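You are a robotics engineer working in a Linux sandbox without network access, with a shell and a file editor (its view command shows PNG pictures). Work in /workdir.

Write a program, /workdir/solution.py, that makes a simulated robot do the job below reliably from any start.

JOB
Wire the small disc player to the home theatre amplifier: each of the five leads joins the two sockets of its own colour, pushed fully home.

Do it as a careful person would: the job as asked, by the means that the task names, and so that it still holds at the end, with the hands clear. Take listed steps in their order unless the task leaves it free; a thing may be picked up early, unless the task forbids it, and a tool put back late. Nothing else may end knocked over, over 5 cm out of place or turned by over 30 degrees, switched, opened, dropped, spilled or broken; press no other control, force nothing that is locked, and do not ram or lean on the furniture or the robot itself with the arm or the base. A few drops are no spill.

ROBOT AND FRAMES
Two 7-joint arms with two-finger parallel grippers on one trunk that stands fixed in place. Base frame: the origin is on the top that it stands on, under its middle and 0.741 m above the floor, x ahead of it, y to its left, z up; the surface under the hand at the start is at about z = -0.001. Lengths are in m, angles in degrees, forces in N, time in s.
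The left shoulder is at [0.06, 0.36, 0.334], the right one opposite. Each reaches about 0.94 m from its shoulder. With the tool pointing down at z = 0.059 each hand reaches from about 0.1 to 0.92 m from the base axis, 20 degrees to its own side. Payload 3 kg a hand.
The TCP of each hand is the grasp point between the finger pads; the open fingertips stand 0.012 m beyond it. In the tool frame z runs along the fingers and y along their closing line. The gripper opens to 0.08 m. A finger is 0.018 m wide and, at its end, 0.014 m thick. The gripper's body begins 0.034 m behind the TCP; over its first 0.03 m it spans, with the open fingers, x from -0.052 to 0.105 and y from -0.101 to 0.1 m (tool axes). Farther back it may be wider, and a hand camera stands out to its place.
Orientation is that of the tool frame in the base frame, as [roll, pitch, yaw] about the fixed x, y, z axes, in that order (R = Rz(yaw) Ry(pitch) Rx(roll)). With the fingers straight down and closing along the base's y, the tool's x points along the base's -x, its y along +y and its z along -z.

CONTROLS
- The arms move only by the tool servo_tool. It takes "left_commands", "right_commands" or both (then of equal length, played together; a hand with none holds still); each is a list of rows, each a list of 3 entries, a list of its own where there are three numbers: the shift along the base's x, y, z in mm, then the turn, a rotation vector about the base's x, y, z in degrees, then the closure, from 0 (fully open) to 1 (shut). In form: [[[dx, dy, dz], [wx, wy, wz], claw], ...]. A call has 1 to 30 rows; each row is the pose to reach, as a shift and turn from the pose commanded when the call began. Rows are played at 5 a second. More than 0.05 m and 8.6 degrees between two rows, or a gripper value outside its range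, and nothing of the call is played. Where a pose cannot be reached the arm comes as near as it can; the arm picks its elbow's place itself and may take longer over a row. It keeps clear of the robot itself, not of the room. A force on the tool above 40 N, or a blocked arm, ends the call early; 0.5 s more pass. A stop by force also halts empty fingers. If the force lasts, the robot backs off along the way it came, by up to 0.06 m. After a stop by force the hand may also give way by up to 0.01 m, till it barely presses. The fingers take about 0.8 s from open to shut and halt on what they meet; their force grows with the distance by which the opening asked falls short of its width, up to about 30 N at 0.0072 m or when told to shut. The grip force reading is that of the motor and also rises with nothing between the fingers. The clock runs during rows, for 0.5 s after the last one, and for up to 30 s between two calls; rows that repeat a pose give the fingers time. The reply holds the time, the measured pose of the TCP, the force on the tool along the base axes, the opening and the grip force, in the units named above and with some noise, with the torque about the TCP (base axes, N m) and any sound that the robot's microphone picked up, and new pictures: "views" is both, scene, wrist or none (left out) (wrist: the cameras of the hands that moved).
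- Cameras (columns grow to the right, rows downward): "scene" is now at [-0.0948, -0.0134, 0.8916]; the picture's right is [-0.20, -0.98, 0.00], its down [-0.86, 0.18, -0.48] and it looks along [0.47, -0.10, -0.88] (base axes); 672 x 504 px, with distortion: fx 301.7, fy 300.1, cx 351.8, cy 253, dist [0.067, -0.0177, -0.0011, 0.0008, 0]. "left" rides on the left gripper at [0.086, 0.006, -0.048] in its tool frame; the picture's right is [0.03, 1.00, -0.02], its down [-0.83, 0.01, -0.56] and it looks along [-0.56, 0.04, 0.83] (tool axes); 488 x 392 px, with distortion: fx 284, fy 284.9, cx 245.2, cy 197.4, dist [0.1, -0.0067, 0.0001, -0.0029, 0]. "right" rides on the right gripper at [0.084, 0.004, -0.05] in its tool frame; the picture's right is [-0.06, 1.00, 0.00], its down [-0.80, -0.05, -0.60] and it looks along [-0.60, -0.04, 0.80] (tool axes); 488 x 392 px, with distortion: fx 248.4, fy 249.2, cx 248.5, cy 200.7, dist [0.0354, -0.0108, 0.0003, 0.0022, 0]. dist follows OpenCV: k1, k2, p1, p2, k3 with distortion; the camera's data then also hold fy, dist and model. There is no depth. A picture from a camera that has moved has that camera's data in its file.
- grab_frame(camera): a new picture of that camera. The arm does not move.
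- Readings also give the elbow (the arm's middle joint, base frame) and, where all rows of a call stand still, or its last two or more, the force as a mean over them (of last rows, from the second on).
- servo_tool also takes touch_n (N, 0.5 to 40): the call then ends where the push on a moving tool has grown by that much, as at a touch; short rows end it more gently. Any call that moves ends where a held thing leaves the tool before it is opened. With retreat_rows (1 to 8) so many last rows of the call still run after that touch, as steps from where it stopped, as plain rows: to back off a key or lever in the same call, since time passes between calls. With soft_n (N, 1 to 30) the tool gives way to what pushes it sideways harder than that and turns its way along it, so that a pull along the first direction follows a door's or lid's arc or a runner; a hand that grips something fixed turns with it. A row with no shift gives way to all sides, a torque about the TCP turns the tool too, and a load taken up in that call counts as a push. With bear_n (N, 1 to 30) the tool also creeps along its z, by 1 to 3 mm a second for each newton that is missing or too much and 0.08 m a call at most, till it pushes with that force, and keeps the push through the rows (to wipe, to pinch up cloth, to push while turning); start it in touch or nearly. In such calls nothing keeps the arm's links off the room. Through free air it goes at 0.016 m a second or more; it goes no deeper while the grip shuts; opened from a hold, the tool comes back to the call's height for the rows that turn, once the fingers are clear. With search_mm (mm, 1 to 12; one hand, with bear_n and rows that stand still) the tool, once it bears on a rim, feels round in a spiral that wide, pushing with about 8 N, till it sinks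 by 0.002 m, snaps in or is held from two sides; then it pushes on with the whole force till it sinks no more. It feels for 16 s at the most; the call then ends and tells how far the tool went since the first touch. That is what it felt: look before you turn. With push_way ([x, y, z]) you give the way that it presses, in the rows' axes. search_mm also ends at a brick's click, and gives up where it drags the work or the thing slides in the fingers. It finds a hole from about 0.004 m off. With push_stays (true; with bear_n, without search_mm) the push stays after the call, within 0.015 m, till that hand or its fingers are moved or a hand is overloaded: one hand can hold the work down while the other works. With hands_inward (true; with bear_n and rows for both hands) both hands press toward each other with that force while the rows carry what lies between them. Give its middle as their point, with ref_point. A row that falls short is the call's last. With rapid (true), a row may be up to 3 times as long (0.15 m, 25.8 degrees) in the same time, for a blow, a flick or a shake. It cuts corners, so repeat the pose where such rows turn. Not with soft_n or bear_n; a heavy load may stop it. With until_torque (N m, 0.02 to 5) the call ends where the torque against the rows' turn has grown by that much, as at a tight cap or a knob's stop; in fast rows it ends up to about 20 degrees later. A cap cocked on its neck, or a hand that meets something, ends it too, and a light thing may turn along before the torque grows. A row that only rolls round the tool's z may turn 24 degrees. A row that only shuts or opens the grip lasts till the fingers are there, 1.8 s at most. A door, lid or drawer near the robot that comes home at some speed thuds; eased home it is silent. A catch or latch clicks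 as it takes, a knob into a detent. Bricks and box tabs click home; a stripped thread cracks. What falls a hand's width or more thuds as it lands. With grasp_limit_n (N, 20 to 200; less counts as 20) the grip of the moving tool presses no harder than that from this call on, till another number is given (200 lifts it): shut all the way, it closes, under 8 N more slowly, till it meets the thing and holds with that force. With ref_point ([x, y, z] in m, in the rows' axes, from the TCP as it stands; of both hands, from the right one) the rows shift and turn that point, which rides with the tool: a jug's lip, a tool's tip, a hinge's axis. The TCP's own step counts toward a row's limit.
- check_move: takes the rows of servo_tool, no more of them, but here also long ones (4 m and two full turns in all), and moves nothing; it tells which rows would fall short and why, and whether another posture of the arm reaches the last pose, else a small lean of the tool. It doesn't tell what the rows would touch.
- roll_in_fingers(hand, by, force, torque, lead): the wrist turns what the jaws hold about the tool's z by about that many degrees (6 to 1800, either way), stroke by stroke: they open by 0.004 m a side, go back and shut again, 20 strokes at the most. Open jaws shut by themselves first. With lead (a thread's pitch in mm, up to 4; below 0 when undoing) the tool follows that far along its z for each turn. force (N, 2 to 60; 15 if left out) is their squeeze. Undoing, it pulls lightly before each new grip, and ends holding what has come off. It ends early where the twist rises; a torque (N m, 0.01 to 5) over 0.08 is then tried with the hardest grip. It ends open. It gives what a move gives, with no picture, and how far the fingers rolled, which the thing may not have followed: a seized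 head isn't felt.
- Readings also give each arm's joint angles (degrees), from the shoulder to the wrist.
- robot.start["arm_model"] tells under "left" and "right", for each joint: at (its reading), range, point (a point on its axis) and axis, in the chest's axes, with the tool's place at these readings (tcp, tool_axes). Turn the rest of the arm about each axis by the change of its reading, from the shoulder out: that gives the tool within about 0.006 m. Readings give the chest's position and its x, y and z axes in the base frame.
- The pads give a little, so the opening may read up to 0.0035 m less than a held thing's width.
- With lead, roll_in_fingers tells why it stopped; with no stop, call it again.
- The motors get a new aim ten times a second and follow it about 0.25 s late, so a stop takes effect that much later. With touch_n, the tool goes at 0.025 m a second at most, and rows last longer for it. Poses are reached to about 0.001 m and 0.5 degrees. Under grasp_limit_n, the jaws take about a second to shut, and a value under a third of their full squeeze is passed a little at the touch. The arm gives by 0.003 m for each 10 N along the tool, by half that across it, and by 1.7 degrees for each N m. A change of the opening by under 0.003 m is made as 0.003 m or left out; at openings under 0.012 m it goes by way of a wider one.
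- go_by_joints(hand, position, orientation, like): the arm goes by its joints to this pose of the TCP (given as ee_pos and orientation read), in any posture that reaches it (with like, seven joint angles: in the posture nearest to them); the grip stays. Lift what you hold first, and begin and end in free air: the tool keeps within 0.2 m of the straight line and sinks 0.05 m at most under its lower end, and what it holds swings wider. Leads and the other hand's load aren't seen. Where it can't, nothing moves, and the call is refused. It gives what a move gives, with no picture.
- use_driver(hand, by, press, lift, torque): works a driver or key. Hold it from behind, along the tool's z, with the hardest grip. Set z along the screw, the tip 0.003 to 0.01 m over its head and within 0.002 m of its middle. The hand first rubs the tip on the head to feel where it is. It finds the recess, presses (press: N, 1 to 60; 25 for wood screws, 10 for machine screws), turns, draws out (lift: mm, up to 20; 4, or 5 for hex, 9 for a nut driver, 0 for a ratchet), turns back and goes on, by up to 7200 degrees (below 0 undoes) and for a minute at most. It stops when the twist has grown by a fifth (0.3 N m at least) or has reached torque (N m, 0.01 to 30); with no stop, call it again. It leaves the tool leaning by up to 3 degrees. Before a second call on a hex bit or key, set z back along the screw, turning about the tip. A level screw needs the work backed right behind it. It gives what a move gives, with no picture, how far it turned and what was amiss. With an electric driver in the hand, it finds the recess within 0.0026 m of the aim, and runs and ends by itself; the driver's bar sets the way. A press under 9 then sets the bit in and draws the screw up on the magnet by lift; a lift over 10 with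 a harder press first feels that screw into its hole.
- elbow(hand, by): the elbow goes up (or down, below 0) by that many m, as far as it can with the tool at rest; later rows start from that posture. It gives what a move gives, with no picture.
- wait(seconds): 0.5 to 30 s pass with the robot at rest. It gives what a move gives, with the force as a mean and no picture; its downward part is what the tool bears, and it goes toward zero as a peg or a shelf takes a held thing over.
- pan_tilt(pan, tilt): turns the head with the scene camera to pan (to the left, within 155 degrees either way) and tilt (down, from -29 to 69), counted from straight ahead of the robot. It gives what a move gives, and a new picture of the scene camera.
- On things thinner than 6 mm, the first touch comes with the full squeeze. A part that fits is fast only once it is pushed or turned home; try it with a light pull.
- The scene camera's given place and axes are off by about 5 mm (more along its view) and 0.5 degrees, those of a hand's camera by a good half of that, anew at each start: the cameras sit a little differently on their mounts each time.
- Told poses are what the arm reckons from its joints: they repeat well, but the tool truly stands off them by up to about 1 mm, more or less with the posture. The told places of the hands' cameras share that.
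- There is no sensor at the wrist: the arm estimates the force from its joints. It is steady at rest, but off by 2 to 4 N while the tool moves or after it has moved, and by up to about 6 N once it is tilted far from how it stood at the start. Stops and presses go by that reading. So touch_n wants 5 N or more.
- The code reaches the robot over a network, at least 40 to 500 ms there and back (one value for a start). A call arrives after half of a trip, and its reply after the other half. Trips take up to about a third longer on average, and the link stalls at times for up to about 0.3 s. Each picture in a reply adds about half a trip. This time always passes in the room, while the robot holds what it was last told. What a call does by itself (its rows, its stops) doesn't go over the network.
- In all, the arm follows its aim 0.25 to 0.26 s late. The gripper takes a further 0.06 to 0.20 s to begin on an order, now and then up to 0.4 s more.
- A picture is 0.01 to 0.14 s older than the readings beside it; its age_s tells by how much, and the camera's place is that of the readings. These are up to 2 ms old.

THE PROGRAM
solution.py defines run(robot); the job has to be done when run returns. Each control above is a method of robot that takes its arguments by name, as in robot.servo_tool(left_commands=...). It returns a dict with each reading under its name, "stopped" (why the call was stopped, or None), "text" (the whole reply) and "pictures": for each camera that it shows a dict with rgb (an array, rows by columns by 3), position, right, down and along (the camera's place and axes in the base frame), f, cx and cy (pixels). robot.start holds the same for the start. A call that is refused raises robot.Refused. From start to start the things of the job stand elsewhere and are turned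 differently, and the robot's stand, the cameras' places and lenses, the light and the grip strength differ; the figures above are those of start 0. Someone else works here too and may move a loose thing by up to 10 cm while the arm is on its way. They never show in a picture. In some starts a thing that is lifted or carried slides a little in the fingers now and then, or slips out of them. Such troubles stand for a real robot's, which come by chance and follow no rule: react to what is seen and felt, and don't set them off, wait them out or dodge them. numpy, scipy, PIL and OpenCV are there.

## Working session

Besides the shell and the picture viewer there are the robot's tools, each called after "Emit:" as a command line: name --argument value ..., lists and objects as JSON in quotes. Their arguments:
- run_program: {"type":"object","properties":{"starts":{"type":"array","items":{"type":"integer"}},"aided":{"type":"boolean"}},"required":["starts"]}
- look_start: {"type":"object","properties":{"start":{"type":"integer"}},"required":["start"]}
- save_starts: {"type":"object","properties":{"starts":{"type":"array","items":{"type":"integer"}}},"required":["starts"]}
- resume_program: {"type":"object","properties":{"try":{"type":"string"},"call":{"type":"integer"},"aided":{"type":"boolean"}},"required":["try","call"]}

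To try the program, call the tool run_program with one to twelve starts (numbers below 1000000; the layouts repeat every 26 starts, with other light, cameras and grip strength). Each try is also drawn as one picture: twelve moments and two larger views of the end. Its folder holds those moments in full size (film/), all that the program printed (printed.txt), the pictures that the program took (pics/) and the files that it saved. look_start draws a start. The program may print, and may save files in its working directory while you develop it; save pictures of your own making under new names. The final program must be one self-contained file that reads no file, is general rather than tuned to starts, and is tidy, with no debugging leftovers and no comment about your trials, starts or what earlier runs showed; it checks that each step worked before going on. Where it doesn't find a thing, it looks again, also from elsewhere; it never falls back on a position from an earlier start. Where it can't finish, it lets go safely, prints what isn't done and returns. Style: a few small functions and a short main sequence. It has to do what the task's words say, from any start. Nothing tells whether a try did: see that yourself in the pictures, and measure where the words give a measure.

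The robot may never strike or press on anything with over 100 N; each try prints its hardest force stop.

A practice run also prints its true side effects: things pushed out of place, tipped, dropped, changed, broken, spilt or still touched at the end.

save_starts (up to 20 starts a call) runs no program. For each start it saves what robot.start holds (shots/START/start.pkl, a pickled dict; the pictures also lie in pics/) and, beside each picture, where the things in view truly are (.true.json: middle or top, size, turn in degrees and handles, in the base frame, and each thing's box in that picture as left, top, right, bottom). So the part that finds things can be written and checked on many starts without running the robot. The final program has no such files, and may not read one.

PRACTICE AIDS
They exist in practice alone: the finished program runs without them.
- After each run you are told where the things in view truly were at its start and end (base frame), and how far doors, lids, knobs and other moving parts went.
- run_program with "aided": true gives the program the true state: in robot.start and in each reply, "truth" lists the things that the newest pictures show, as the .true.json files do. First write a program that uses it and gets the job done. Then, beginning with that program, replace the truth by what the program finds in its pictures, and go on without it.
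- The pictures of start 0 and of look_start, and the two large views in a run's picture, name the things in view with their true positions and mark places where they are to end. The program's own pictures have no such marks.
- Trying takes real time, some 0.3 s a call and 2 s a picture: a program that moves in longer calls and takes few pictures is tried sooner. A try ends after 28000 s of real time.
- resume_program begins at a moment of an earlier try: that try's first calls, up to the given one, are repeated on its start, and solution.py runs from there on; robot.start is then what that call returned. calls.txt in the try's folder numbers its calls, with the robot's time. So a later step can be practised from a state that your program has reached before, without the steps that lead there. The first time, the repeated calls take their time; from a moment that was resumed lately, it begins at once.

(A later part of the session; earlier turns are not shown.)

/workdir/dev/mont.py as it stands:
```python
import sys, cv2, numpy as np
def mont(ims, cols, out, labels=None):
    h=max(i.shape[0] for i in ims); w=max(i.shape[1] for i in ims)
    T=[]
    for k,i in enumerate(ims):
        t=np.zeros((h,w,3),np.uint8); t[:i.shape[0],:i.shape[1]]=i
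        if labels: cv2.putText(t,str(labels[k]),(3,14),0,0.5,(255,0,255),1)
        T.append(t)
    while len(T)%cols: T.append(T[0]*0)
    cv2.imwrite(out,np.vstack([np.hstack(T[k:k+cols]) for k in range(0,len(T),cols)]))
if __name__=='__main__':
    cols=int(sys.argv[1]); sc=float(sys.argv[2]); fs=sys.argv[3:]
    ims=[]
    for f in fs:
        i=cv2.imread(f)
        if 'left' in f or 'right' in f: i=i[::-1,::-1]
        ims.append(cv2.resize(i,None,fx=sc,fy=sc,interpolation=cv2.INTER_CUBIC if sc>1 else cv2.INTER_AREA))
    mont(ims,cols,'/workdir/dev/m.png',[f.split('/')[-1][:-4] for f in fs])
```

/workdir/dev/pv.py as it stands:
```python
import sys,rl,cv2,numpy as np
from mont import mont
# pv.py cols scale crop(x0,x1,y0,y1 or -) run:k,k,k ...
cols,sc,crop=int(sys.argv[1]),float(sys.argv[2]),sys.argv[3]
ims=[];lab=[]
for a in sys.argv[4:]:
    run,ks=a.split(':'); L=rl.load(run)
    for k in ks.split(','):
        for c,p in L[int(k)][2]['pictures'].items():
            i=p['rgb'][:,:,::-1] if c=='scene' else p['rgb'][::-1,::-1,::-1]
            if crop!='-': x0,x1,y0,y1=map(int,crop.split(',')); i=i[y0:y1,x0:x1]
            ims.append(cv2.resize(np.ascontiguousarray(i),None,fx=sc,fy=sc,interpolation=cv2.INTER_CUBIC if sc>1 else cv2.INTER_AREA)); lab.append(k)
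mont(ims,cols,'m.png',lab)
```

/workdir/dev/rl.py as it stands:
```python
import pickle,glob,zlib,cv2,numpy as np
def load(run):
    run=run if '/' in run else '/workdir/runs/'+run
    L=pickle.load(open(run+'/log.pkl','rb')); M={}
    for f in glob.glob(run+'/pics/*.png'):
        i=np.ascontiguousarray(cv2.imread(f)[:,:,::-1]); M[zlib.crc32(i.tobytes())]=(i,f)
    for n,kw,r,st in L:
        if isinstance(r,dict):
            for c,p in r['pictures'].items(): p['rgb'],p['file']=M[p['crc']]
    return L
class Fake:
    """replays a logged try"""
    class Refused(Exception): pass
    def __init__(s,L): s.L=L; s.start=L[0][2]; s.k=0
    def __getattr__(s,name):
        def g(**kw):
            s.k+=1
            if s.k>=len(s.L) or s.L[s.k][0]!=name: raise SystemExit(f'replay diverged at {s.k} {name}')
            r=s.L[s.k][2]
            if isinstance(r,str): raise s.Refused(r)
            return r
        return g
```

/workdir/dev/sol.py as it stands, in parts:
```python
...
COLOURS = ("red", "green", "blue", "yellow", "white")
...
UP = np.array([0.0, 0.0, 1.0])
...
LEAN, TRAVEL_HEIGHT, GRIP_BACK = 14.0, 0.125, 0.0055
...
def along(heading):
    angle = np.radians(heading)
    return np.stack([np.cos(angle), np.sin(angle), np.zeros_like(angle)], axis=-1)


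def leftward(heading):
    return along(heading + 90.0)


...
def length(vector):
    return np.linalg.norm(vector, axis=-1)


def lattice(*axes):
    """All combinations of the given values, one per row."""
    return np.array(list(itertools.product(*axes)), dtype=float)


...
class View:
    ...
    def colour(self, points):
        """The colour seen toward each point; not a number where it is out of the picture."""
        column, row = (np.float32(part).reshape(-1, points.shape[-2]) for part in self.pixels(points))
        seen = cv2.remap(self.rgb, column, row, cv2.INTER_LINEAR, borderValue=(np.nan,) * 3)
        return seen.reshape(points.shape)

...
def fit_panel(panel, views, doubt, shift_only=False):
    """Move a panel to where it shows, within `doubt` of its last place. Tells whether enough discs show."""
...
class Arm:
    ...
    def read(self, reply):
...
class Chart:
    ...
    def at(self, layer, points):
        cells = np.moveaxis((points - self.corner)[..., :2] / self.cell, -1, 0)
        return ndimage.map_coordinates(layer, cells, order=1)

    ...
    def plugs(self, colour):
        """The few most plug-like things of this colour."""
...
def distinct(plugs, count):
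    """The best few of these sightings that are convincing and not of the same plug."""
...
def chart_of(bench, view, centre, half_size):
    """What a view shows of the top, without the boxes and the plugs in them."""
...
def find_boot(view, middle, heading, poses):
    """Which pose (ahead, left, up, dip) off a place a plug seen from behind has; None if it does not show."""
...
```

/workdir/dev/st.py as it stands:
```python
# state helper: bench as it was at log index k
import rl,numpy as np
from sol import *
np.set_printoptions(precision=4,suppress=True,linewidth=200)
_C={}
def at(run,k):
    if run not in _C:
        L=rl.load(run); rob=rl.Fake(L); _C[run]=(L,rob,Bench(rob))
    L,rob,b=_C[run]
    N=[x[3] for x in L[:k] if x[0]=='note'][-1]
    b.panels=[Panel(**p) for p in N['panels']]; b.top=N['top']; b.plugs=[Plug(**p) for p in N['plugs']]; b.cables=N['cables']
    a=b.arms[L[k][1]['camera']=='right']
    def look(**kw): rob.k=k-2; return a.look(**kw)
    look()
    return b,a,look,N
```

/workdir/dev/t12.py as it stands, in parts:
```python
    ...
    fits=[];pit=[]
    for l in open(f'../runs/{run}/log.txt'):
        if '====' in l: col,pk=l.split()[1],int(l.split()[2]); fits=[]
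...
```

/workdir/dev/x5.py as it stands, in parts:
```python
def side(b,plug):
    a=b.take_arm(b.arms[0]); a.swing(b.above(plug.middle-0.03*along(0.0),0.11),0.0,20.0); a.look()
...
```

View /workdir/runs/023_start13/film.png

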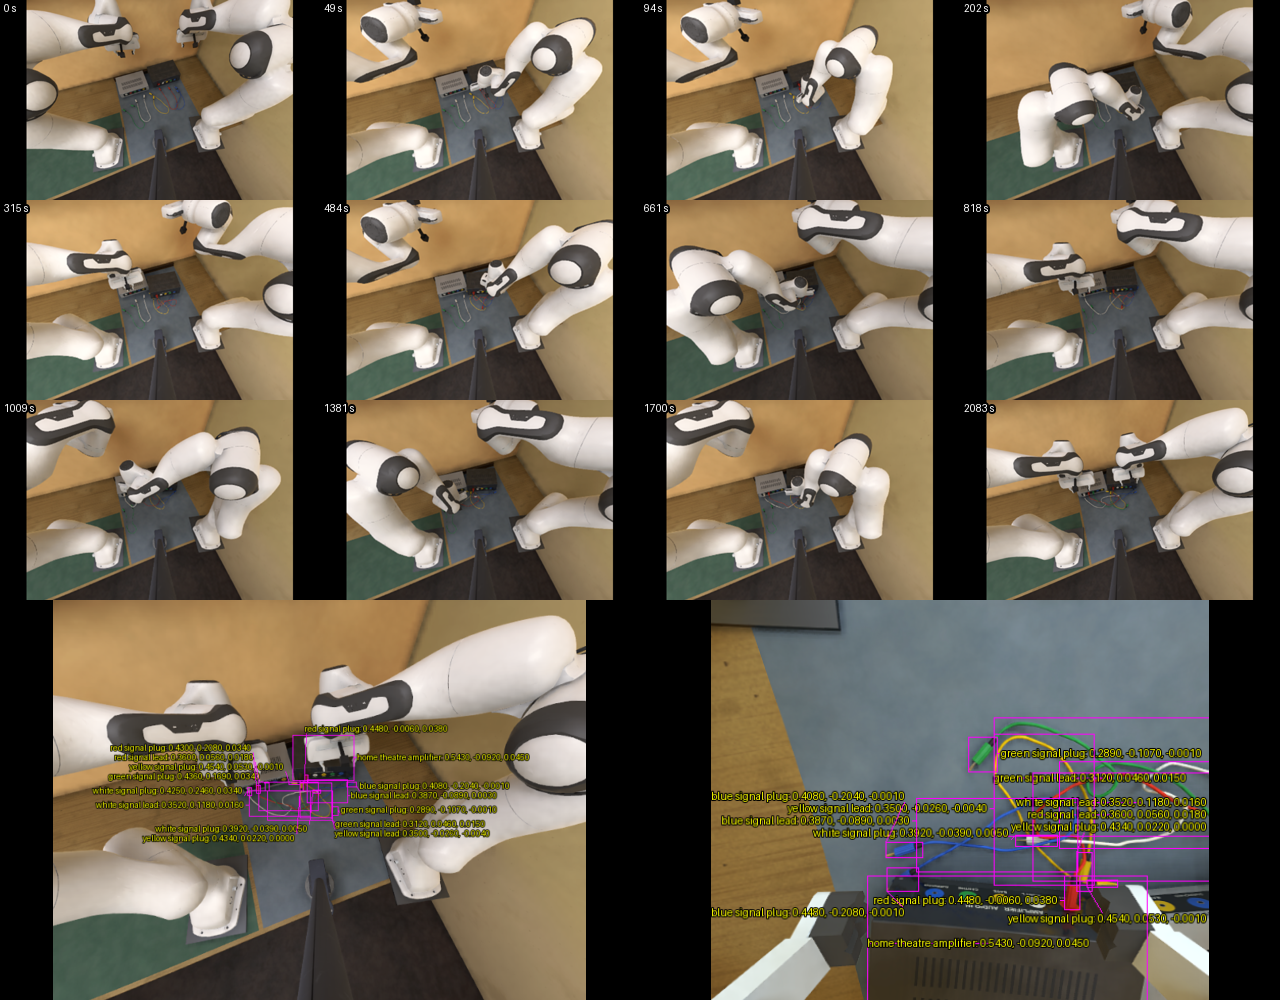

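```bash
cd /workdir/dev; python3 - <<'E'
import pickle,numpy as np
np.set_printoptions(precision=4,suppress=True)
L=pickle.load(open('../runs/023_start13/log.pkl','rb'))
n=0;last=None
for k,x in enumerate(L):
    if x[0]=='note':
        p=x[3]['panels'][1]
        if last is None or np.abs(p['middle']-last).max()>0.003: print(n,k,p['middle'],round(p['heading'],1),round(x[3]['top'],4)); last=p['middle']
        n+=1
E
grep -B3 -A1 thud ../runs/023_start13/log.txt | cut -c1-160; awk '/====/{n++} n==6' ../runs/023_start13/log.txt | cut -c1-200 | head -8;  awk '/====/{n++} n==13' ../runs/023_start13/log.txt | cut -c1-200 | head -8; python3 pl.py 1.45 023_start13@0,1,2,5,11,16,18,19,20
```

```text
0 22 [ 0.5044 -0.1383  0.0349] 11.6 -0.007
16 319 [ 0.4112 -0.0958  0.0477] 1.2 -0.0061
19 491 [ 0.4159 -0.0889  0.0457] -1.2 -0.006
20 544 [ 0.4218 -0.0824  0.0463] -3.5 -0.0064
30 880 [ 0.4355 -0.0822  0.0462] -5.1 -0.006
33 961 [ 0.4343 -0.0826  0.0431] -4.9 -0.006
36 1196 [ 0.4505 -0.0834  0.0398] -4.9 -0.0062
#678 let_go servo r t1021.7 p[0.2461, 0.1269, 0.0057] o[-179.8, 0.3, 161.9] F[0.5, 1.5, 1.2] g0.0134  
#679 let_go servo r t1023.6 p[0.2346, 0.1306, 0.1184] o[-179.8, 0.3, 161.9] F[0.3, -0.9, 0.5] g0.0134  
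#680 let_go servo r t1025.0 p[0.2346, 0.1307, 0.1181] o[-179.8, 0.3, 161.9] F[0.2, -1.0, 0.4] g0.08  
#681 survey/raise_hands/swing go_by r t1027.0 p[0.3311, -0.1199, 0.2544] o[179.7, -24.7, -177.6] F[1.4, 1.1, 0.0] g0.08 thud 
#682 survey/raise_hands/swing go_by l t1029.8 p[0.3175, 0.2003, 0.254] o[179.9, -24.9, -177.5] F[2.2, 1.3, 1.6] g0.08  
  ==== red P right at d0.197 s-0.002 h101 q1.25 slack 0.000 cost 0.7
#141 pick_up/take_arm/park/swing go_by l t221.5 p[0.5505, 0.1588, 0.5838] o[-179.7, 75.2, 158.1] F[-0.6, -1.2, 2.2] g0.0797  
#142 pick_up servo r t222.9 p[0.3977, -0.1689, 0.2537] o[180.0, -25.0, -168.6] F[1.5, -0.8, -0.8] g0.0176  
#143 pick_up/swing go_by r t226.2 p[0.2833, -0.0365, 0.1192] o[-180.0, 14.2, -67.4] F[0.6, 0.7, 0.9] g0.0176  
#144 pick_up/look servo r t227.0 p[0.2835, -0.0364, 0.1194] o[179.9, 14.2, -67.5] F[0.6, 0.5, 0.7] g0.0176  
#145 grab_frame right
#146 pick_up/reach servo r t228.2 p[0.2808, -0.0302, 0.083] o[-179.8, 14.0, -62.1] F[0.5, 1.2, 0.9] g0.0176  
#147 pick_up/reach servo r t229.9 p[0.2812, -0.0307, 0.0706] o[-179.1, 13.8, -61.9] F[-2.0, 0.9, 1.2] g0.0176  stopped in row 1 (right hand): the force on the tool changed by as much as was asked; the
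  ==== red P left at d0.211 s-0.036 h131 q1.25 slack 0.222 cost 9.4
#262 pick_up/take_arm/park/swing go_by r t407.6 p[0.555, -0.1706, 0.5835] o[179.9, 74.7, -159.3] F[-2.1, 1.0, -0.7] g0.08  
#263 pick_up servo l t409.0 p[0.3352, 0.1449, 0.2535] o[179.9, -25.0, -168.7] F[1.2, 4.5, 0.5] g0.0118  
#264 pick_up/swing go_by l t411.2 p[0.3283, -0.1911, 0.1188] o[-180.0, -0.1, 121.3] F[0.3, 2.4, 1.6] g0.0118  
#265 pick_up/reach servo l t412.2 p[0.3293, -0.1914, 0.0846] o[-179.9, 0.1, 121.5] F[0.0, 1.6, 1.1] g0.0118  
#266 pick_up/reach servo l t414.0 p[0.3288, -0.1918, 0.0672] o[179.4, 0.3, 121.8] F[0.7, 1.9, 1.6] g0.0118  stopped in row 1 (left hand): the force on the tool changed by as much as was asked; the com
#267 let_go servo l t415.2 p[0.3224, -0.1814, 0.1193] o[179.9, 0.0, 121.8] F[0.7, 2.2, 0.2] g0.0118  
#268 let_go servo l t416.6 p[0.3223, -0.1812, 0.1192] o[179.9, 0.0, 121.8] F[0.6, 2.2, 0.4] g0.08  
```

View /workdir/dev/m.png

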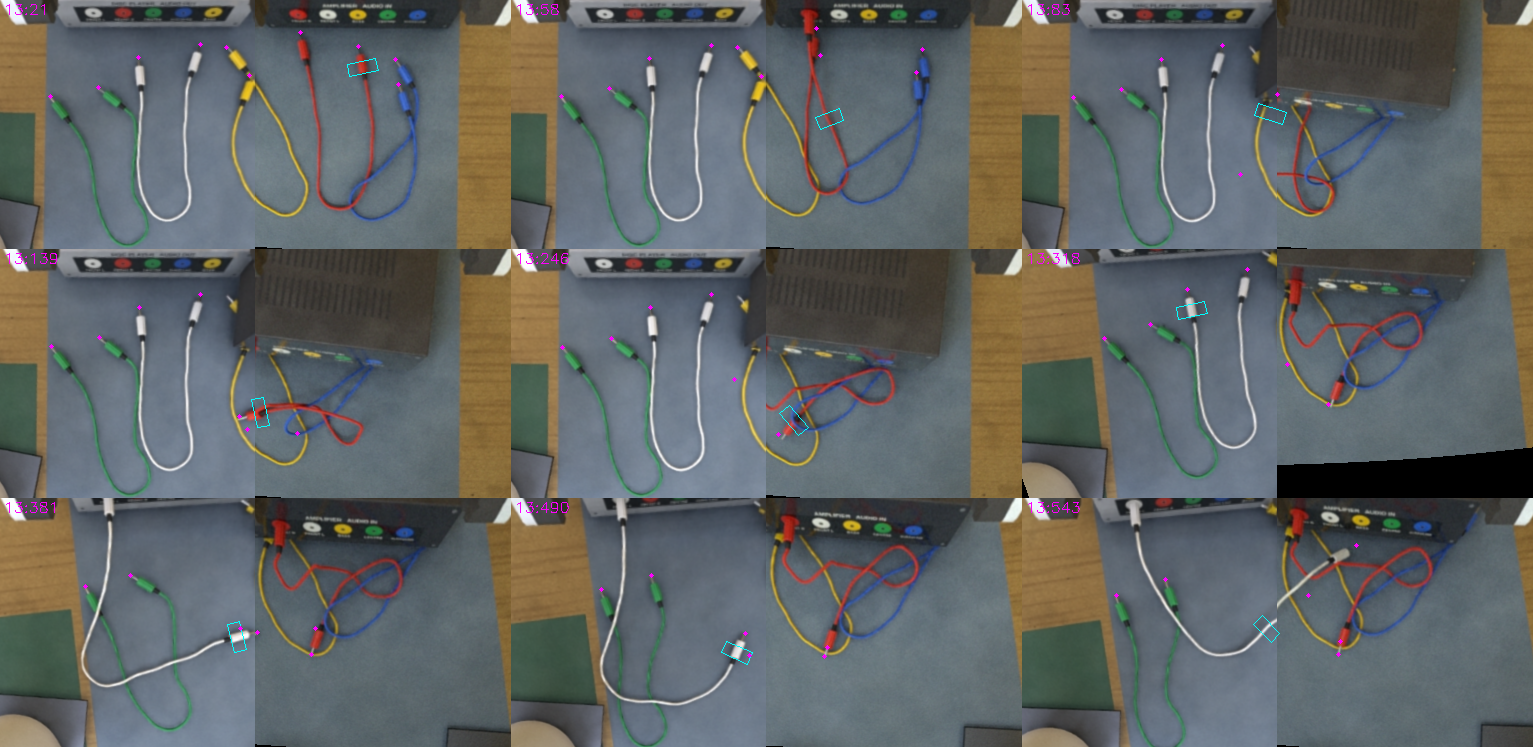

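```bash
cd /workdir/dev; awk '/====/{n++} n==2' ../runs/023_start13/log.txt | cut -c1-170; cat ../runs/023_start13/printed.txt | tail -3; ls ../runs/023_start13/film; python3 - <<'E'
import cv2,rl,numpy as np
from mont import mont
L=rl.load('023_start13')
ims=[cv2.resize(cv2.imread('../runs/023_start13/film/'+f)[120:380,200:524],(488,392),interpolation=cv2.INTER_CUBIC) for f in ('02_94s.png',)]
for k in range(59,84):
    if L[k][0]=='grab_frame': ims+= [np.ascontiguousarray(p['rgb'][::-1,::-1,::-1]) for p in L[k][2]['pictures'].values()]
mont(ims[:2]+ims[3:],3,'m.png',['a','b','c'])
E
```

```text
  ==== red P right at d0.026 s-0.068 h-9 q1.16 slack 0.112 cost 3.5
#60 pick_up/take_arm/park/swing go_by l t81.5 p[0.5488, 0.1562, 0.5843] o[180.0, 75.0, 157.5] F[-1.1, 0.8, 1.3] g0.08  
#61 pick_up servo r t83.1 p[0.3997, -0.1703, 0.2532] o[179.8, -25.0, -168.2] F[0.4, 0.3, -1.2] g0.0122  
#62 pick_up/swing go_by r t85.1 p[0.3632, -0.1082, 0.1186] o[180.0, -0.1, -147.0] F[1.1, 0.7, 0.4] g0.0122  
#63 pick_up/reach servo r t86.1 p[0.363, -0.1079, 0.0835] o[-180.0, -0.2, -147.1] F[0.6, 0.2, 0.4] g0.0122  
#64 pick_up/reach servo r t89.2 p[0.3638, -0.1092, 0.0215] o[-180.0, 0.5, -147.0] F[0.6, -0.6, -1.0] g0.0122  
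#65 pick_up/press servo r t93.5 p[0.3639, -0.1087, 0.006] o[-180.0, 0.4, -147.0] F[0.6, -0.3, 0.2] g0.0122  stopped in row 18 (right hand): the force on the tool changed 
   TOUCH 0.12084577570896718
#66 pick_up servo r t94.5 p[0.3639, -0.1087, 0.0058] o[-180.0, 0.4, -147.0] F[0.2, -0.8, -0.3] g0.0022  
   GAP 2.2
#67 pick_up/reach servo r t95.8 p[0.3625, -0.1085, 0.0344] o[-180.0, -0.2, -147.0] F[-0.9, -0.1, -1.5] g0.0022  
#68 pick_up/look servo r t96.7 p[0.3625, -0.1086, 0.0341] o[-180.0, -0.2, -147.0] F[-1.1, -0.3, -1.2] g0.0022  
#69 grab_frame right
#70 pick_up/reach servo r t98.8 p[0.366, -0.1088, 0.1063] o[-180.0, -0.3, -147.2] F[9.0, 3.0, -10.0] g0.0022  
   LAY [ 0.3026 -0.073  -0.0061] 91.729375
#71 lay_down servo r t100.5 p[0.3658, -0.109, 0.1088] o[-180.0, -0.3, -147.2] F[7.9, 2.6, -9.5] g0.0022  
#72 lay_down servo r t103.1 p[0.2998, -0.0091, 0.1693] o[179.5, -0.3, -88.5] F[7.3, -5.9, -15.5] g0.0022  
#73 lay_down servo r t108.8 p[0.3009, -0.0513, 0.0677] o[-179.6, 0.5, -87.8] F[0.5, 0.4, 1.2] g0.0022  stopped in row 4 (right hand): the force on the tool changed by as 
#74 lay_down/press servo r t110.3 p[0.301, -0.0511, 0.067] o[-179.1, 0.7, -87.9] F[0.6, 0.7, 0.5] g0.0022  stopped in row 5 (right hand): the force on the tool changed by
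#75 let_go servo r t111.3 p[0.3011, -0.0512, 0.0674] o[-179.4, 0.8, -87.9] F[1.0, 1.2, 1.7] g0.0134  
#76 let_go servo r t112.5 p[0.3004, -0.0633, 0.1184] o[-179.6, 0.9, -87.9] F[0.0, 1.0, 0.8] g0.0134  
#77 let_go servo r t114.0 p[0.3005, -0.0631, 0.1182] o[-179.6, 0.8, -87.9] F[0.3, 0.7, 0.9] g0.08  
#78 survey/raise_hands/swing go_by r t116.0 p[0.3995, -0.1706, 0.2537] o[-180.0, -25.0, -168.3] F[0.8, 0.1, -1.8] g0.08  
#79 survey/raise_hands/swing go_by l t118.8 p[0.3343, 0.1429, 0.2542] o[179.9, -24.9, -168.1] F[1.0, 0.9, 1.6] g0.08  
#80 survey/look servo l t119.6 p[0.3348, 0.1431, 0.2542] o[179.9, -24.9, -168.1] F[0.9, 1.0, 1.6] g0.08  
#81 grab_frame left
   FIT [0.444  0.1576 0.035 ] 11.34 0.03864 [1.15 0.78 0.61 0.71 0.96] 0.012 True
#82 survey/look servo r t120.8 p[0.3995, -0.1706, 0.2536] o[-180.0, -25.0, -168.3] F[1.0, 0.3, -1.3] g0.08  
#83 grab_frame right
   FIT [ 0.505  -0.138   0.0345] 11.38 0.03864 [-0.   -0.02  0.   -0.    0.  ] 0.012 False
   FIT [ 0.505  -0.138   0.0345] 11.38 0.03864 [-0.   -0.02  0.   -0.    0.  ] 0.11 False
Not done: the green, blue, yellow, white lead.

00_0s.png
01_49s.png
02_94s.png
03_202s.png
04_315s.png
05_484s.png
06_661s.png
07_818s.png
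08_1009s.png
09_1381s.png
10_1700s.png
11_2083s.png
```

View /workdir/dev/m.png

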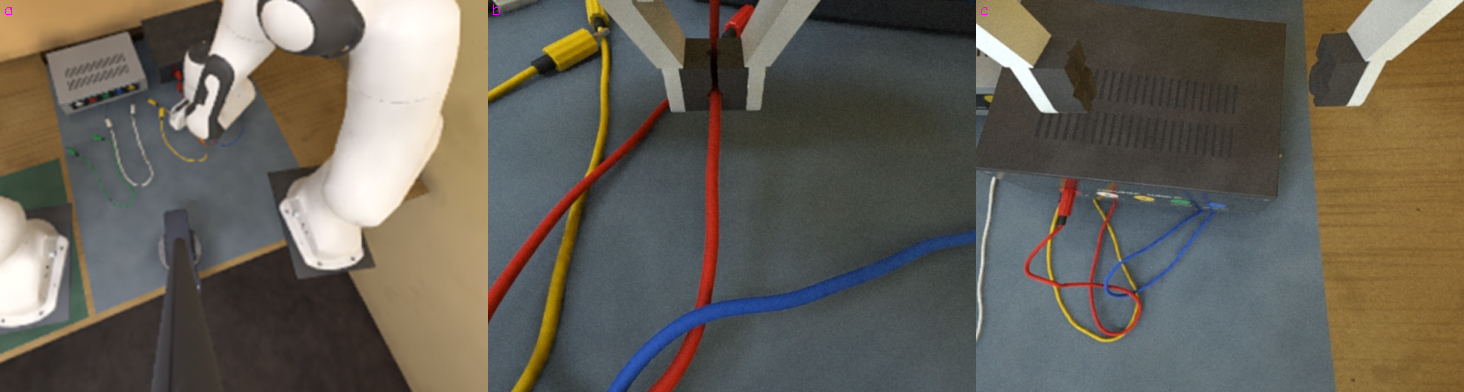

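```bash
cd /workdir/dev; python3 pl.py 1.87 023_start9@0,1,6,7,8,9,15,16 023_start11@0,1,3,4,9,10,13,14 023_start20@6,7,8,9,13,14,19,27
```

```text
(no output)
```

View /workdir/dev/m.png

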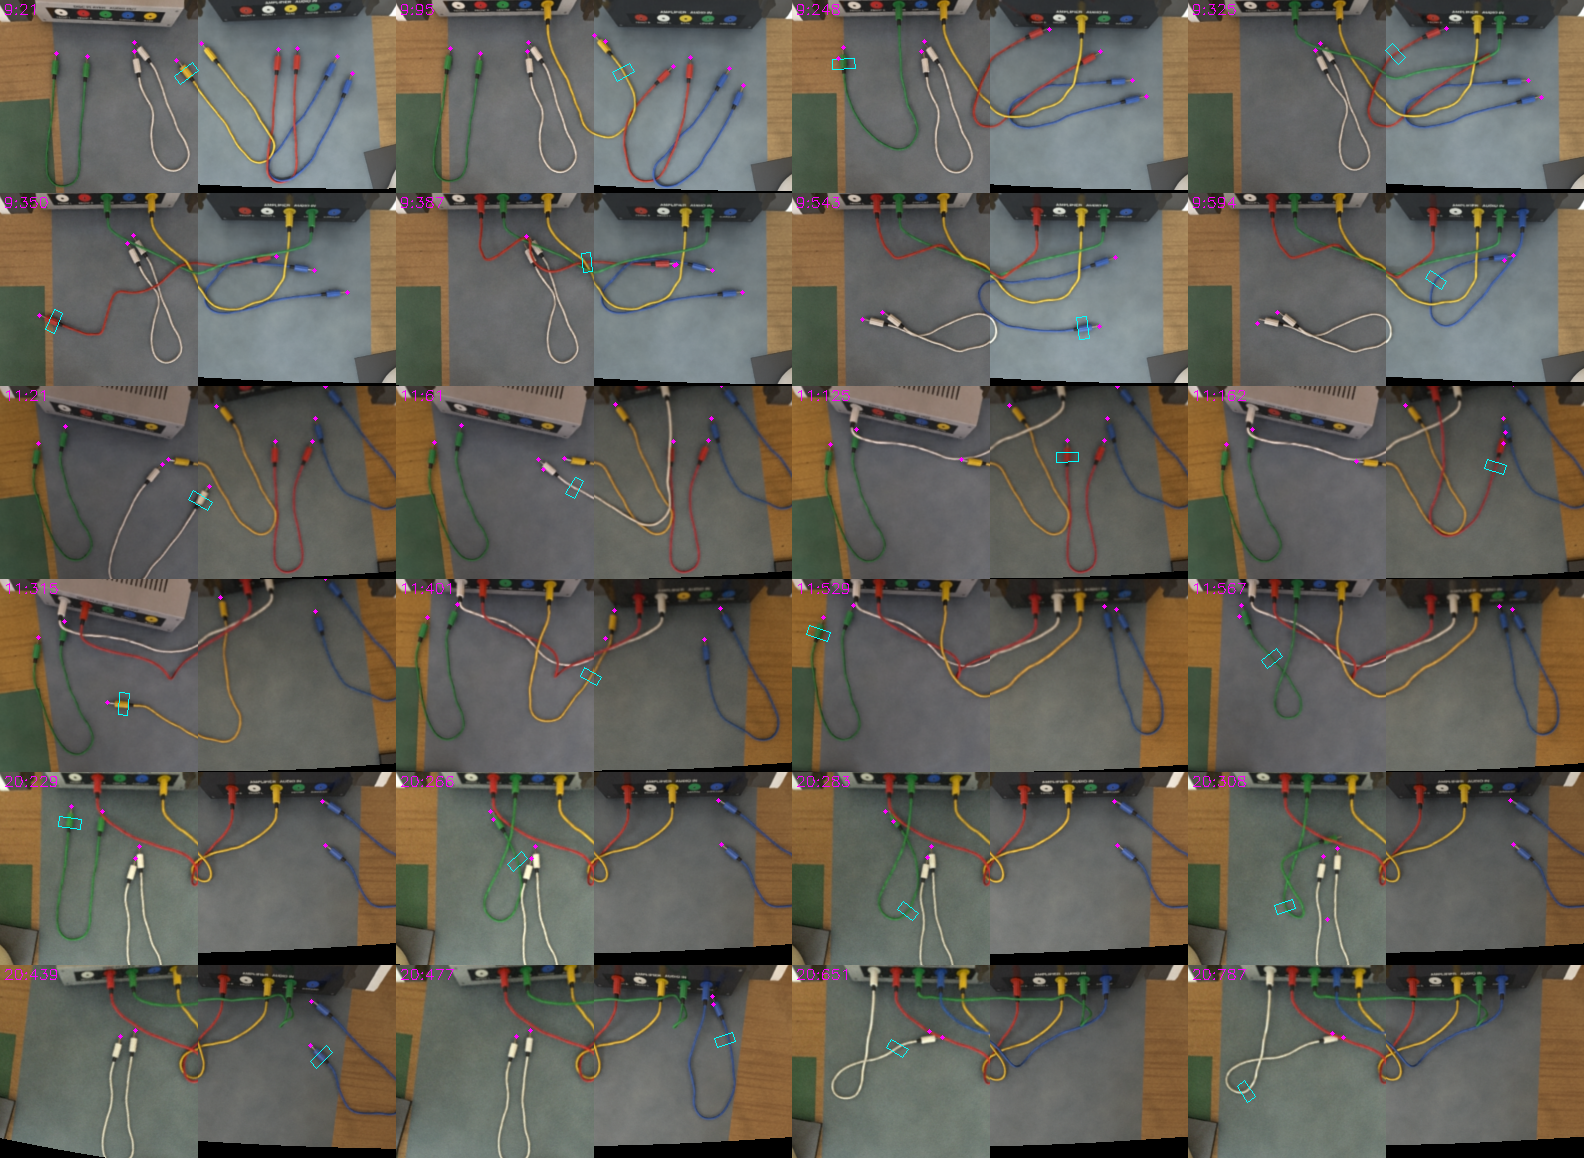

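```bash
cd /workdir/dev; cat > ft.py <<'E'
# ft.py run: replays all panel fits with the current code; prints offsets (ahead,left,up mm; deg) from the final median pose
import sys,rl,numpy as np
from sol import *
from st import at
for run in sys.argv[1:]:
    L=rl.load(run); rows=[]
    for k,(n,kw,r,st) in enumerate(L):
        if n!='grab_frame' or not ('insert' in st or 'face_panel' in st) or 'seat_in_fingers' in st: continue
        b,a,look,N=at(run,k); v=look()
        j=int(np.argmin([length(p.middle-a.position) for p in b.panels])); p=b.panels[j]
        nxt=[x[3] for x in L[k:] if x[0]=='note']
        kind='F' if 'face_panel' in st else 'H' if a.position[2]>0.08 else 'c'
        if kind=='F': p.filled=nxt[0]['panels'][j]['filled'] if nxt else set(COLOURS)
        if kind=='c': p.middle,p.heading=prev; ok=fit_panel(p,[v],0.016,shift_only=True)
        else: ok=fit_panel(p,[v],0.024); prev=p.middle,p.heading
        rows.append((j,k,kind+a.side[0],len(p.filled),p.middle,p.heading,ok))
    for j in (0,1):
        R=[r for r in rows if r[0]==j]; m=np.median([r[4] for r in R[-9:]],0); h=np.median([r[5] for r in R[-9:]])
        print(run,'PA'[j],' | '.join('%d%s%d %.1f %.1f %.1f %.1f%s'%(r[1],r[2],r[3],*(np.array([along(h),leftward(h),UP])@(r[4]-m)*1000),r[5]-h,'' if r[6] else ' NO') for r in R))
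E
python3 ft.py 023_start10 023_start20
```

```text
023_start10 P 36Hr0 -2.8 -2.5 -0.6 2.7 | 45cr0 -1.8 -1.5 -0.6 -0.5 | 53Fr1 3.6 -4.1 0.4 4.7 | 64Fr1 5.9 -0.2 0.1 3.5 | 159Hr1 4.1 0.1 0.6 4.0 | 168cr1 3.9 1.1 0.6 5.6 | 177Fr2 9.2 2.8 1.0 1.5 | 198Hr2 9.5 2.6 0.2 1.4 | 207cr2 9.6 3.7 0.2 -0.2 | 214Fr3 9.8 2.8 0.3 1.4 | 387Hl3 9.3 2.1 0.0 1.1 | 396cl3 4.4 3.4 0.0 4.3 | 404Fl4 9.5 1.9 0.5 1.1 | 501Hl4 9.5 1.7 -0.1 0.9 | 510cl4 9.9 1.4 -0.1 4.1 | 514Hl4 0.6 -0.3 0.3 0.2 | 523cl4 3.6 -1.3 0.3 1.8 | 527Hl4 -0.0 -0.2 -0.1 0.0 | 536cl4 -0.0 -0.2 -0.1 0.0 NO | 540Hl4 -0.3 0.0 0.0 -0.3 | 549cl4 0.7 0.0 0.0 1.3 | 553Hl4 -0.4 -0.3 0.0 0.0 | 562cl4 -0.4 -0.3 0.0 0.0 NO | 566Hl4 -0.1 -0.0 0.0 -0.0 | 575cl4 -0.1 -0.0 0.0 -0.0 NO | 608Hr4 0.7 0.4 -0.0 0.6 | 617cr4 -0.0 1.3 -0.0 -1.0 | 626Fr5 8.8 -1.0 0.4 2.1 | 633Fl5 8.1 -1.6 0.4 1.9
023_start10 A 85Hr0 0.8 1.1 0.0 0.0 | 94cr0 1.0 0.5 0.0 1.6 | 101Fr1 0.9 0.8 0.0 0.1 | 122Hl1 -0.1 0.1 -0.5 -0.4 | 131cl1 -0.6 -0.0 -0.5 2.8 | 138Fl2 -0.1 0.0 0.3 -0.3 | 235Hr2 1.1 1.1 -0.3 -0.0 | 244cr2 0.8 1.7 -0.3 -0.0 | 251Fr3 1.1 1.0 0.1 0.0 | 298Hr3 0.0 1.1 0.0 0.1 | 308cr3 2.0 0.6 0.0 1.7 | 315Fr4 0.6 1.1 0.5 0.0 | 450Hl4 -0.4 -0.1 0.1 -0.7 | 459cl4 -0.4 -0.1 0.1 -0.7 NO | 463Hl4 -0.1 0.0 -0.1 -0.6 | 472cl4 -0.1 0.0 -0.1 -0.6 NO | 480Fl5 1.3 -0.9 -0.0 0.2 | 640Fr5 2.0 -0.0 0.0 0.3
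023_start20 P 79Hr0 20.3 31.0 -0.1 -7.5 | 88cr0 17.2 31.8 -0.1 -4.3 | 96Fr1 23.0 32.2 0.4 -8.7 | 206Hl1 23.5 32.9 -0.2 -8.3 | 216cl1 23.9 33.2 -0.2 -11.5 | 223Fl2 23.5 31.6 0.7 -7.7 | 244Hr2 23.3 30.9 -0.1 -8.2 | 253cr2 23.1 32.6 -0.1 -9.8 | 260Fr3 23.9 31.4 0.4 -8.3 | 534Hl3 -0.6 -1.3 -0.1 3.2 | 543cl3 -3.2 -1.2 -0.1 0.0 | 550Fl4 -1.2 -1.5 0.7 3.5 | 561Fl4 -0.4 -1.4 0.9 3.4 | 607Hr4 -1.3 -1.7 0.0 3.4 | 616cr4 -0.4 0.1 0.0 0.2 | 624Fr5 7.5 2.1 0.6 -1.7 | 635Fr5 9.7 4.1 -3.2 -3.7 | 645Fr5 16.4 4.1 -2.5 -1.9 | 901Fr5 16.2 4.5 0.5 -6.3
023_start20 A 40Hr0 -4.6 1.9 0.0 -0.8 | 50cr0 -5.7 3.0 0.0 2.4 | 58Fr1 -4.0 1.9 0.3 -0.9 | 143Hl1 -4.3 1.9 0.0 -0.3 | 152cl1 -4.0 3.0 0.0 -1.9 | 160Fl2 -3.7 1.9 0.5 -0.5 | 405Hr2 -4.2 1.1 -0.1 -0.7 | 414cr2 -5.1 0.1 -0.1 0.9 | 421Fr3 -3.9 1.2 -0.0 -0.8 | 433Fr3 -0.4 -0.3 0.2 0.2 | 455Hr3 -0.2 -0.8 -0.0 0.0 | 464cr3 -0.2 -0.8 -0.0 0.0 NO | 471Fr4 -0.1 -0.4 0.1 0.2 | 853Hl4 -0.6 0.1 0.0 0.7 | 863cl4 -1.3 -0.4 0.0 3.9 | 870Fl5 -0.1 0.0 0.7 0.6 | 882Fl5 4.3 2.8 0.6 -1.5 | 894Fl5 7.3 4.3 0.5 -2.7 | 908Fr5 7.3 3.7 -0.1 -3.3 | 911Fr5 7.3 3.5 -0.1 -3.1
```

```bash
cd /workdir/dev; python3 pv.py 3 1.05 - 023_start20:894,901,908 023_start10:510,523,536; grep -A12 '==== inspect' ../runs/023_start20/log.txt | grep FIT;  awk '/==== inspect/{n++} n==1' ../runs/023_start20/log.txt | grep -E 'FIT' | head -4
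```

```text
   FIT [0.4454 0.1295 0.0325] 10.51 0.03723 [1.1  0.86 0.64 0.74 0.95] 0.024 True
   FIT [0.4454 0.1295 0.0325] 10.51 0.03723 [1.1  0.86 0.64 0.74 0.95] 0.024 True
   FIT [ 0.4771 -0.1375  0.0321] 10.78 0.03714 [0.58 0.6  0.4  0.24 0.28] 0.024 True
   FIT [ 0.4838 -0.1345  0.0292] 18.35 0.03714 [0.25 0.58 0.29 0.16 0.72] 0.024 True
   FIT [0.4447 0.1303 0.0342] 10.75 0.03723 [0.93 0.67 0.5  0.57 0.41] 0.012 True
```

View /workdir/dev/m.png

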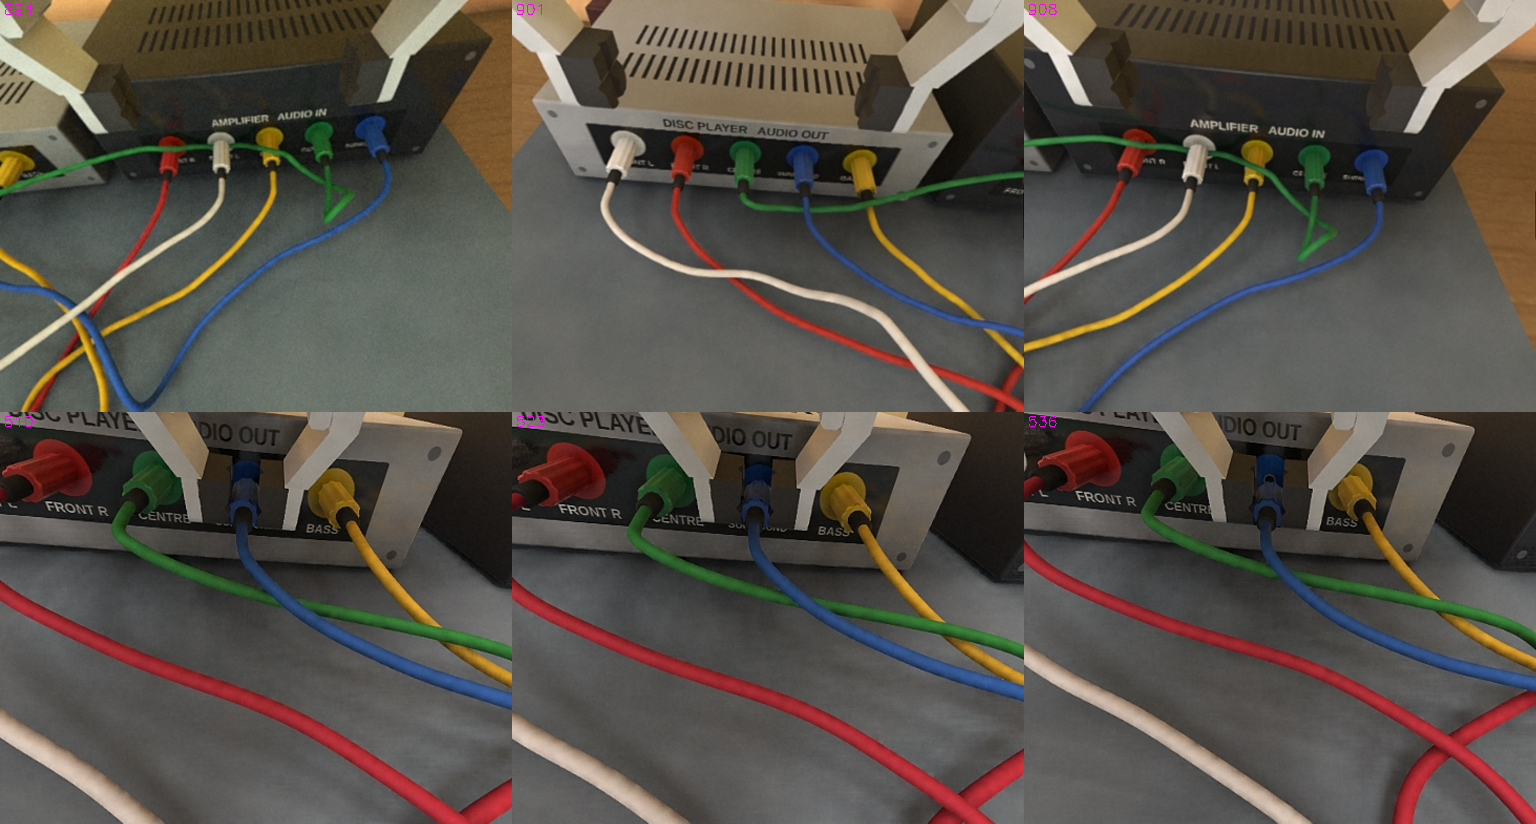

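```bash
cd /workdir/dev; cat > t15.py <<'E'
from st import *
import sys,re
for run in sys.argv[1:]:
    L=rl.load(run); T=open(f'../runs/{run}/log.txt').read(); out=[]
    for k,(n,kw,r,st) in enumerate(L):
        if n!='grab_frame' or 'pick_up' not in st: continue
        b,a,look,N=at(run,k)
        if N['grip']['slack']: continue
        t=T[T.index(f'#{k} '):].split('====')[0]; D=re.search(r'DIP (\S+)',t); S=re.findall(r'SHORT (\S+) (\w)',t)
        if not D: continue
        p=min(b.plugs,key=lambda p:length(p.middle-N['grip']['spot']))
        s=distinct([q for q in chart_of(b,look(),p.middle,0.06).plugs(p.colour) if length(q.middle-p.middle)<0.016],1)[0]
        f=find_boot(look(),s.middle,s.heading,lattice(np.linspace(-0.008,0.008,65),np.linspace(-0.003,0.003,13),[0],[0]))
        j=next(j for j in range(k,k+12) if L[j][3][-2:]==['pick_up','move']); pos=np.array(L[j][2][a.side+'_ee_pos'])
        e=(s.middle-pos)@along(s.heading)-GRIP_BACK
        out.append('%s %s boot %s q%d pos %.1f D%s S%s'%(p.colour[:3],a.side[0],None if f is None else '%.1f'%(f[0]*1000),find_boot.score*100,e*1000,D.group(1),','.join('%.1f'%float(x)+'+'*(y=='T') for x,y in S)))
    print(run,' | '.join(out))
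E
python3 t15.py 023_start9 023_start11 023_start2 023_start10 023_start20
```

```text
023_start9 yel r boot -1.7 q134 pos 0.0 D-2.0 S6.4 | yel l boot -1.0 q103 pos -0.2 D0.0 S5.0 | gre l boot -0.7 q78 pos 0.2 D-0.5 S6.8 | gre l boot -0.7 q77 pos 0.3 D-1.5 S12.0,10.6,11.9,2.0 | red r boot -1.5 q83 pos 1.0 D-2.0 S4.2 | red r boot -0.5 q85 pos 0.4 D0.0 S0.5 | blu l boot -0.5 q65 pos 0.1 D-2.0 S11.8,5.6 | blu l boot -0.5 q56 pos -0.0 D3.0 S8.6,7.0 | whi l boot -1.5 q113 pos -0.2 D-2.5 S1.4 | whi r boot -3.0 q111 pos 0.7 D-3.5 S1.3
023_start11 whi l boot -3.5 q107 pos -0.0 D-2.0 S4.5 | whi r boot -2.3 q89 pos 0.1 D-2.0 S2.4 | red r boot -1.7 q80 pos -0.1 D-3.5 S4.9 | red r boot -2.0 q73 pos 0.5 D-6.0 S | red r boot -1.5 q61 pos 0.4 D-1.0 S0.6 | yel r boot -1.3 q87 pos 0.3 D-2.5 S-1.7 | yel l boot -2.0 q104 pos -0.1 D-1.0 S8.7,4.8 | blu l boot -0.3 q63 pos 0.7 D-1.5 S11.0,5.6 | gre l boot -1.0 q58 pos 0.4 D-1.0 S2.6 | gre r boot None q37 pos 0.1 D-3.5 S0.5 | blu l boot 0.5 q66 pos 0.2 D1.0 S4.5 | blu r boot -0.3 q54 pos 0.1 D3.5 S-10.4
023_start2 yel r boot -2.5 q109 pos 0.7 D-3.0 S4.3 | yel r boot -2.8 q109 pos 0.2 D-1.5 S3.1 | gre r boot -1.5 q65 pos 0.5 D-0.5 S3.9 | gre r boot -2.0 q69 pos 0.1 D-3.5 S-1.6 | blu r boot -1.3 q73 pos -0.1 D-2.0 S1.1 | blu r boot -0.7 q68 pos -0.3 D-1.0 S5.5 | whi r boot -1.3 q118 pos -0.6 D-1.5 S4.3 | whi l boot -1.7 q126 pos 0.4 D-0.5 S0.3 | red r boot -1.3 q96 pos -0.5 D1.0 S8.8,-2.7 | red l boot -0.3 q79 pos -0.3 D6.5 S1.2
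023_start10 yel r boot -2.3 q111 pos -0.1 D-4.0 S0.8 | yel r boot -1.5 q116 pos 0.3 D-1.0 S4.4 | whi l boot -3.0 q106 pos -0.3 D-3.5 S0.4 | whi r boot -3.0 q118 pos -0.5 D-4.0 S-2.6 | gre r boot -0.7 q63 pos -0.3 D-2.5 S3.9 | gre r boot -1.5 q60 pos 0.1 D-2.5 S4.3 | red r boot -1.7 q70 pos 0.3 D-2.5 S3.3 | red l boot -0.3 q92 pos -0.2 D4.5 S1.7 | blu l boot -1.3 q69 pos -0.1 D1.5 S9.5,3.5 | blu l boot 1.2 q65 pos -0.0 D1.0 S9.4,8.2,14.8,8.2,14.3,13.6 | blu r boot -2.5 q52 pos -0.4 D-3.0 S-0.1
023_start20 red r boot -1.5 q93 pos 0.4 D0.0 S1.9 | red r boot -2.3 q94 pos -0.1 D-2.0 S0.0 | yel l boot -1.0 q106 pos -0.2 D1.0 S2.4 | yel l boot -2.0 q118 pos 0.2 D-2.5 S-1.3 | gre r boot -2.0 q76 pos 0.5 D-1.5 S2.1 | gre r boot -1.0 q60 pos -0.2 D6.5 S6.7 | blu r boot -2.8 q58 pos -0.0 D-2.0 S0.6 | blu l boot -0.3 q66 pos 0.2 D0.0 S0.9 | whi r boot -2.3 q126 pos 0.3 D-2.5 S5.2 | whi l boot -1.3 q118 pos -0.7 D-2.0 S3.4
```

```bash
cd /workdir/dev; for n in 6 13 22; do awk -v N=$n '/====/{n++} n==N' ../runs/023_start11/log.txt | grep -E 'grab|push/press|FIT|SHORT|DIP' | cut -c1-140 | head -22 | grep -v 'grab.*zzz' | tr '\n' ';' | sed 's/grab_frame //g; s/insert\/push\/press servo//g; s/  */ /g'; echo; echo; done
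```

```text
#193 right;#206 right; FIT [0.4652 0.2152 0.0328] -18.54 0.03730 [0.73 0.47 0.49 0.78 1.22] 0.024 True;#208 right; DIP -6.0 q85;#223 left; FIT [0.4668 0.2146 0.0348] -18.80 0.03730 [0.79 0.67 0.51 0.58 0.96] 0.012 True;#225 right; FIT [ 0.4961 -0.1271 0.0364] 6.11 0.03747 [0.58 0.78 0.9 0.49 0.53] 0.012 True;

#485 left;#494 left; FIT [ 0.4951 -0.1275 0.0328] 5.38 0.03747 [0.74 0.95 0.94 0.87 0.73] 0.024 True;#496 left; DIP -1.5 q61;#501 l t1015.4 p[0.4722, -0.2053, 0.041] o[-179.8, 13.9, -174.7] F[-0.8, 0.5, 2.6] g0.0095 stopped in row 10 (left ;#503 left; FIT [ 0.4944 -0.128 0.0328] 5.38 0.03747 [0. 0.99 0.85 0.28 0.12] 0.016 True; SHORT 10.999460182743626 False;#507 left; FIT [ 0.4952 -0.1274 0.0329] 5.36 0.03747 [0.68 0.86 0.83 0.68 0.63] 0.024 True;#509 left; DIP -0.5 q63;#514 l t1034.1 p[0.4715, -0.2057, 0.0434] o[-180.0, 14.2, -174.4] F[-2.8, 0.3, 1.9] g0.0095 stopped in row 10 (left;#516 left; FIT [ 0.4927 -0.1291 0.0329] 2.16 0.03747 [0. 1.01 0.91 0.29 0.02] 0.016 True; SHORT 5.562098837822339 False;#517 l t1039.7 p[0.4726, -0.2069, 0.0432] o[179.7, 13.5, -175.1] F[0.0, 3.1, 2.6] g0.0098 stopped in row 12 (left h;#523 left; FIT [ 0.4958 -0.1273 0.0331] 5.63 0.03747 [0.78 1. 0.96 0.83 0.93] 0.024 True;#527 left; FIT [0.4978 0.2047 0.0349] 1.23 0.03730 [0.88 0.63 0.59 0.7 0.82] 0.012 True;

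#757 right;#767 right; FIT [0.4979 0.2042 0.0338] 0.75 0.03730 [1. 0.76 0.44 0.62 0.23] 0.024 True;#769 right; DIP 3.5 q74;#775 r t1563.6 p[0.4816, 0.1675, 0.0397] o[179.8, 17.4, -178.9] F[-0.5, -0.5, 0.3] g0.0098 stopped in row 23 (right;#777 right; FIT [0.491 0.2023 0.0338] -2.45 0.03730 [0.9 0.67 0.15 0. 0.04] 0.016 True; SHORT -10.418256875043966 False;#778 r t1569.4 p[0.4869, 0.1674, 0.0397] o[180.0, 17.2, -178.5] F[-18.2, -3.1, 3.8] g0.0098 snap ;#784 right; FIT [0.4984 0.2045 0.0345] 1.51 0.03730 [0.59 0.66 0.5 0.53 0.78] 0.024 True;
```

```bash
cd /workdir/dev; python3 pv.py 3 1.3 60,440,0,220 023_start11:193,208,777,503,516,523
```

```text
(no output)
```

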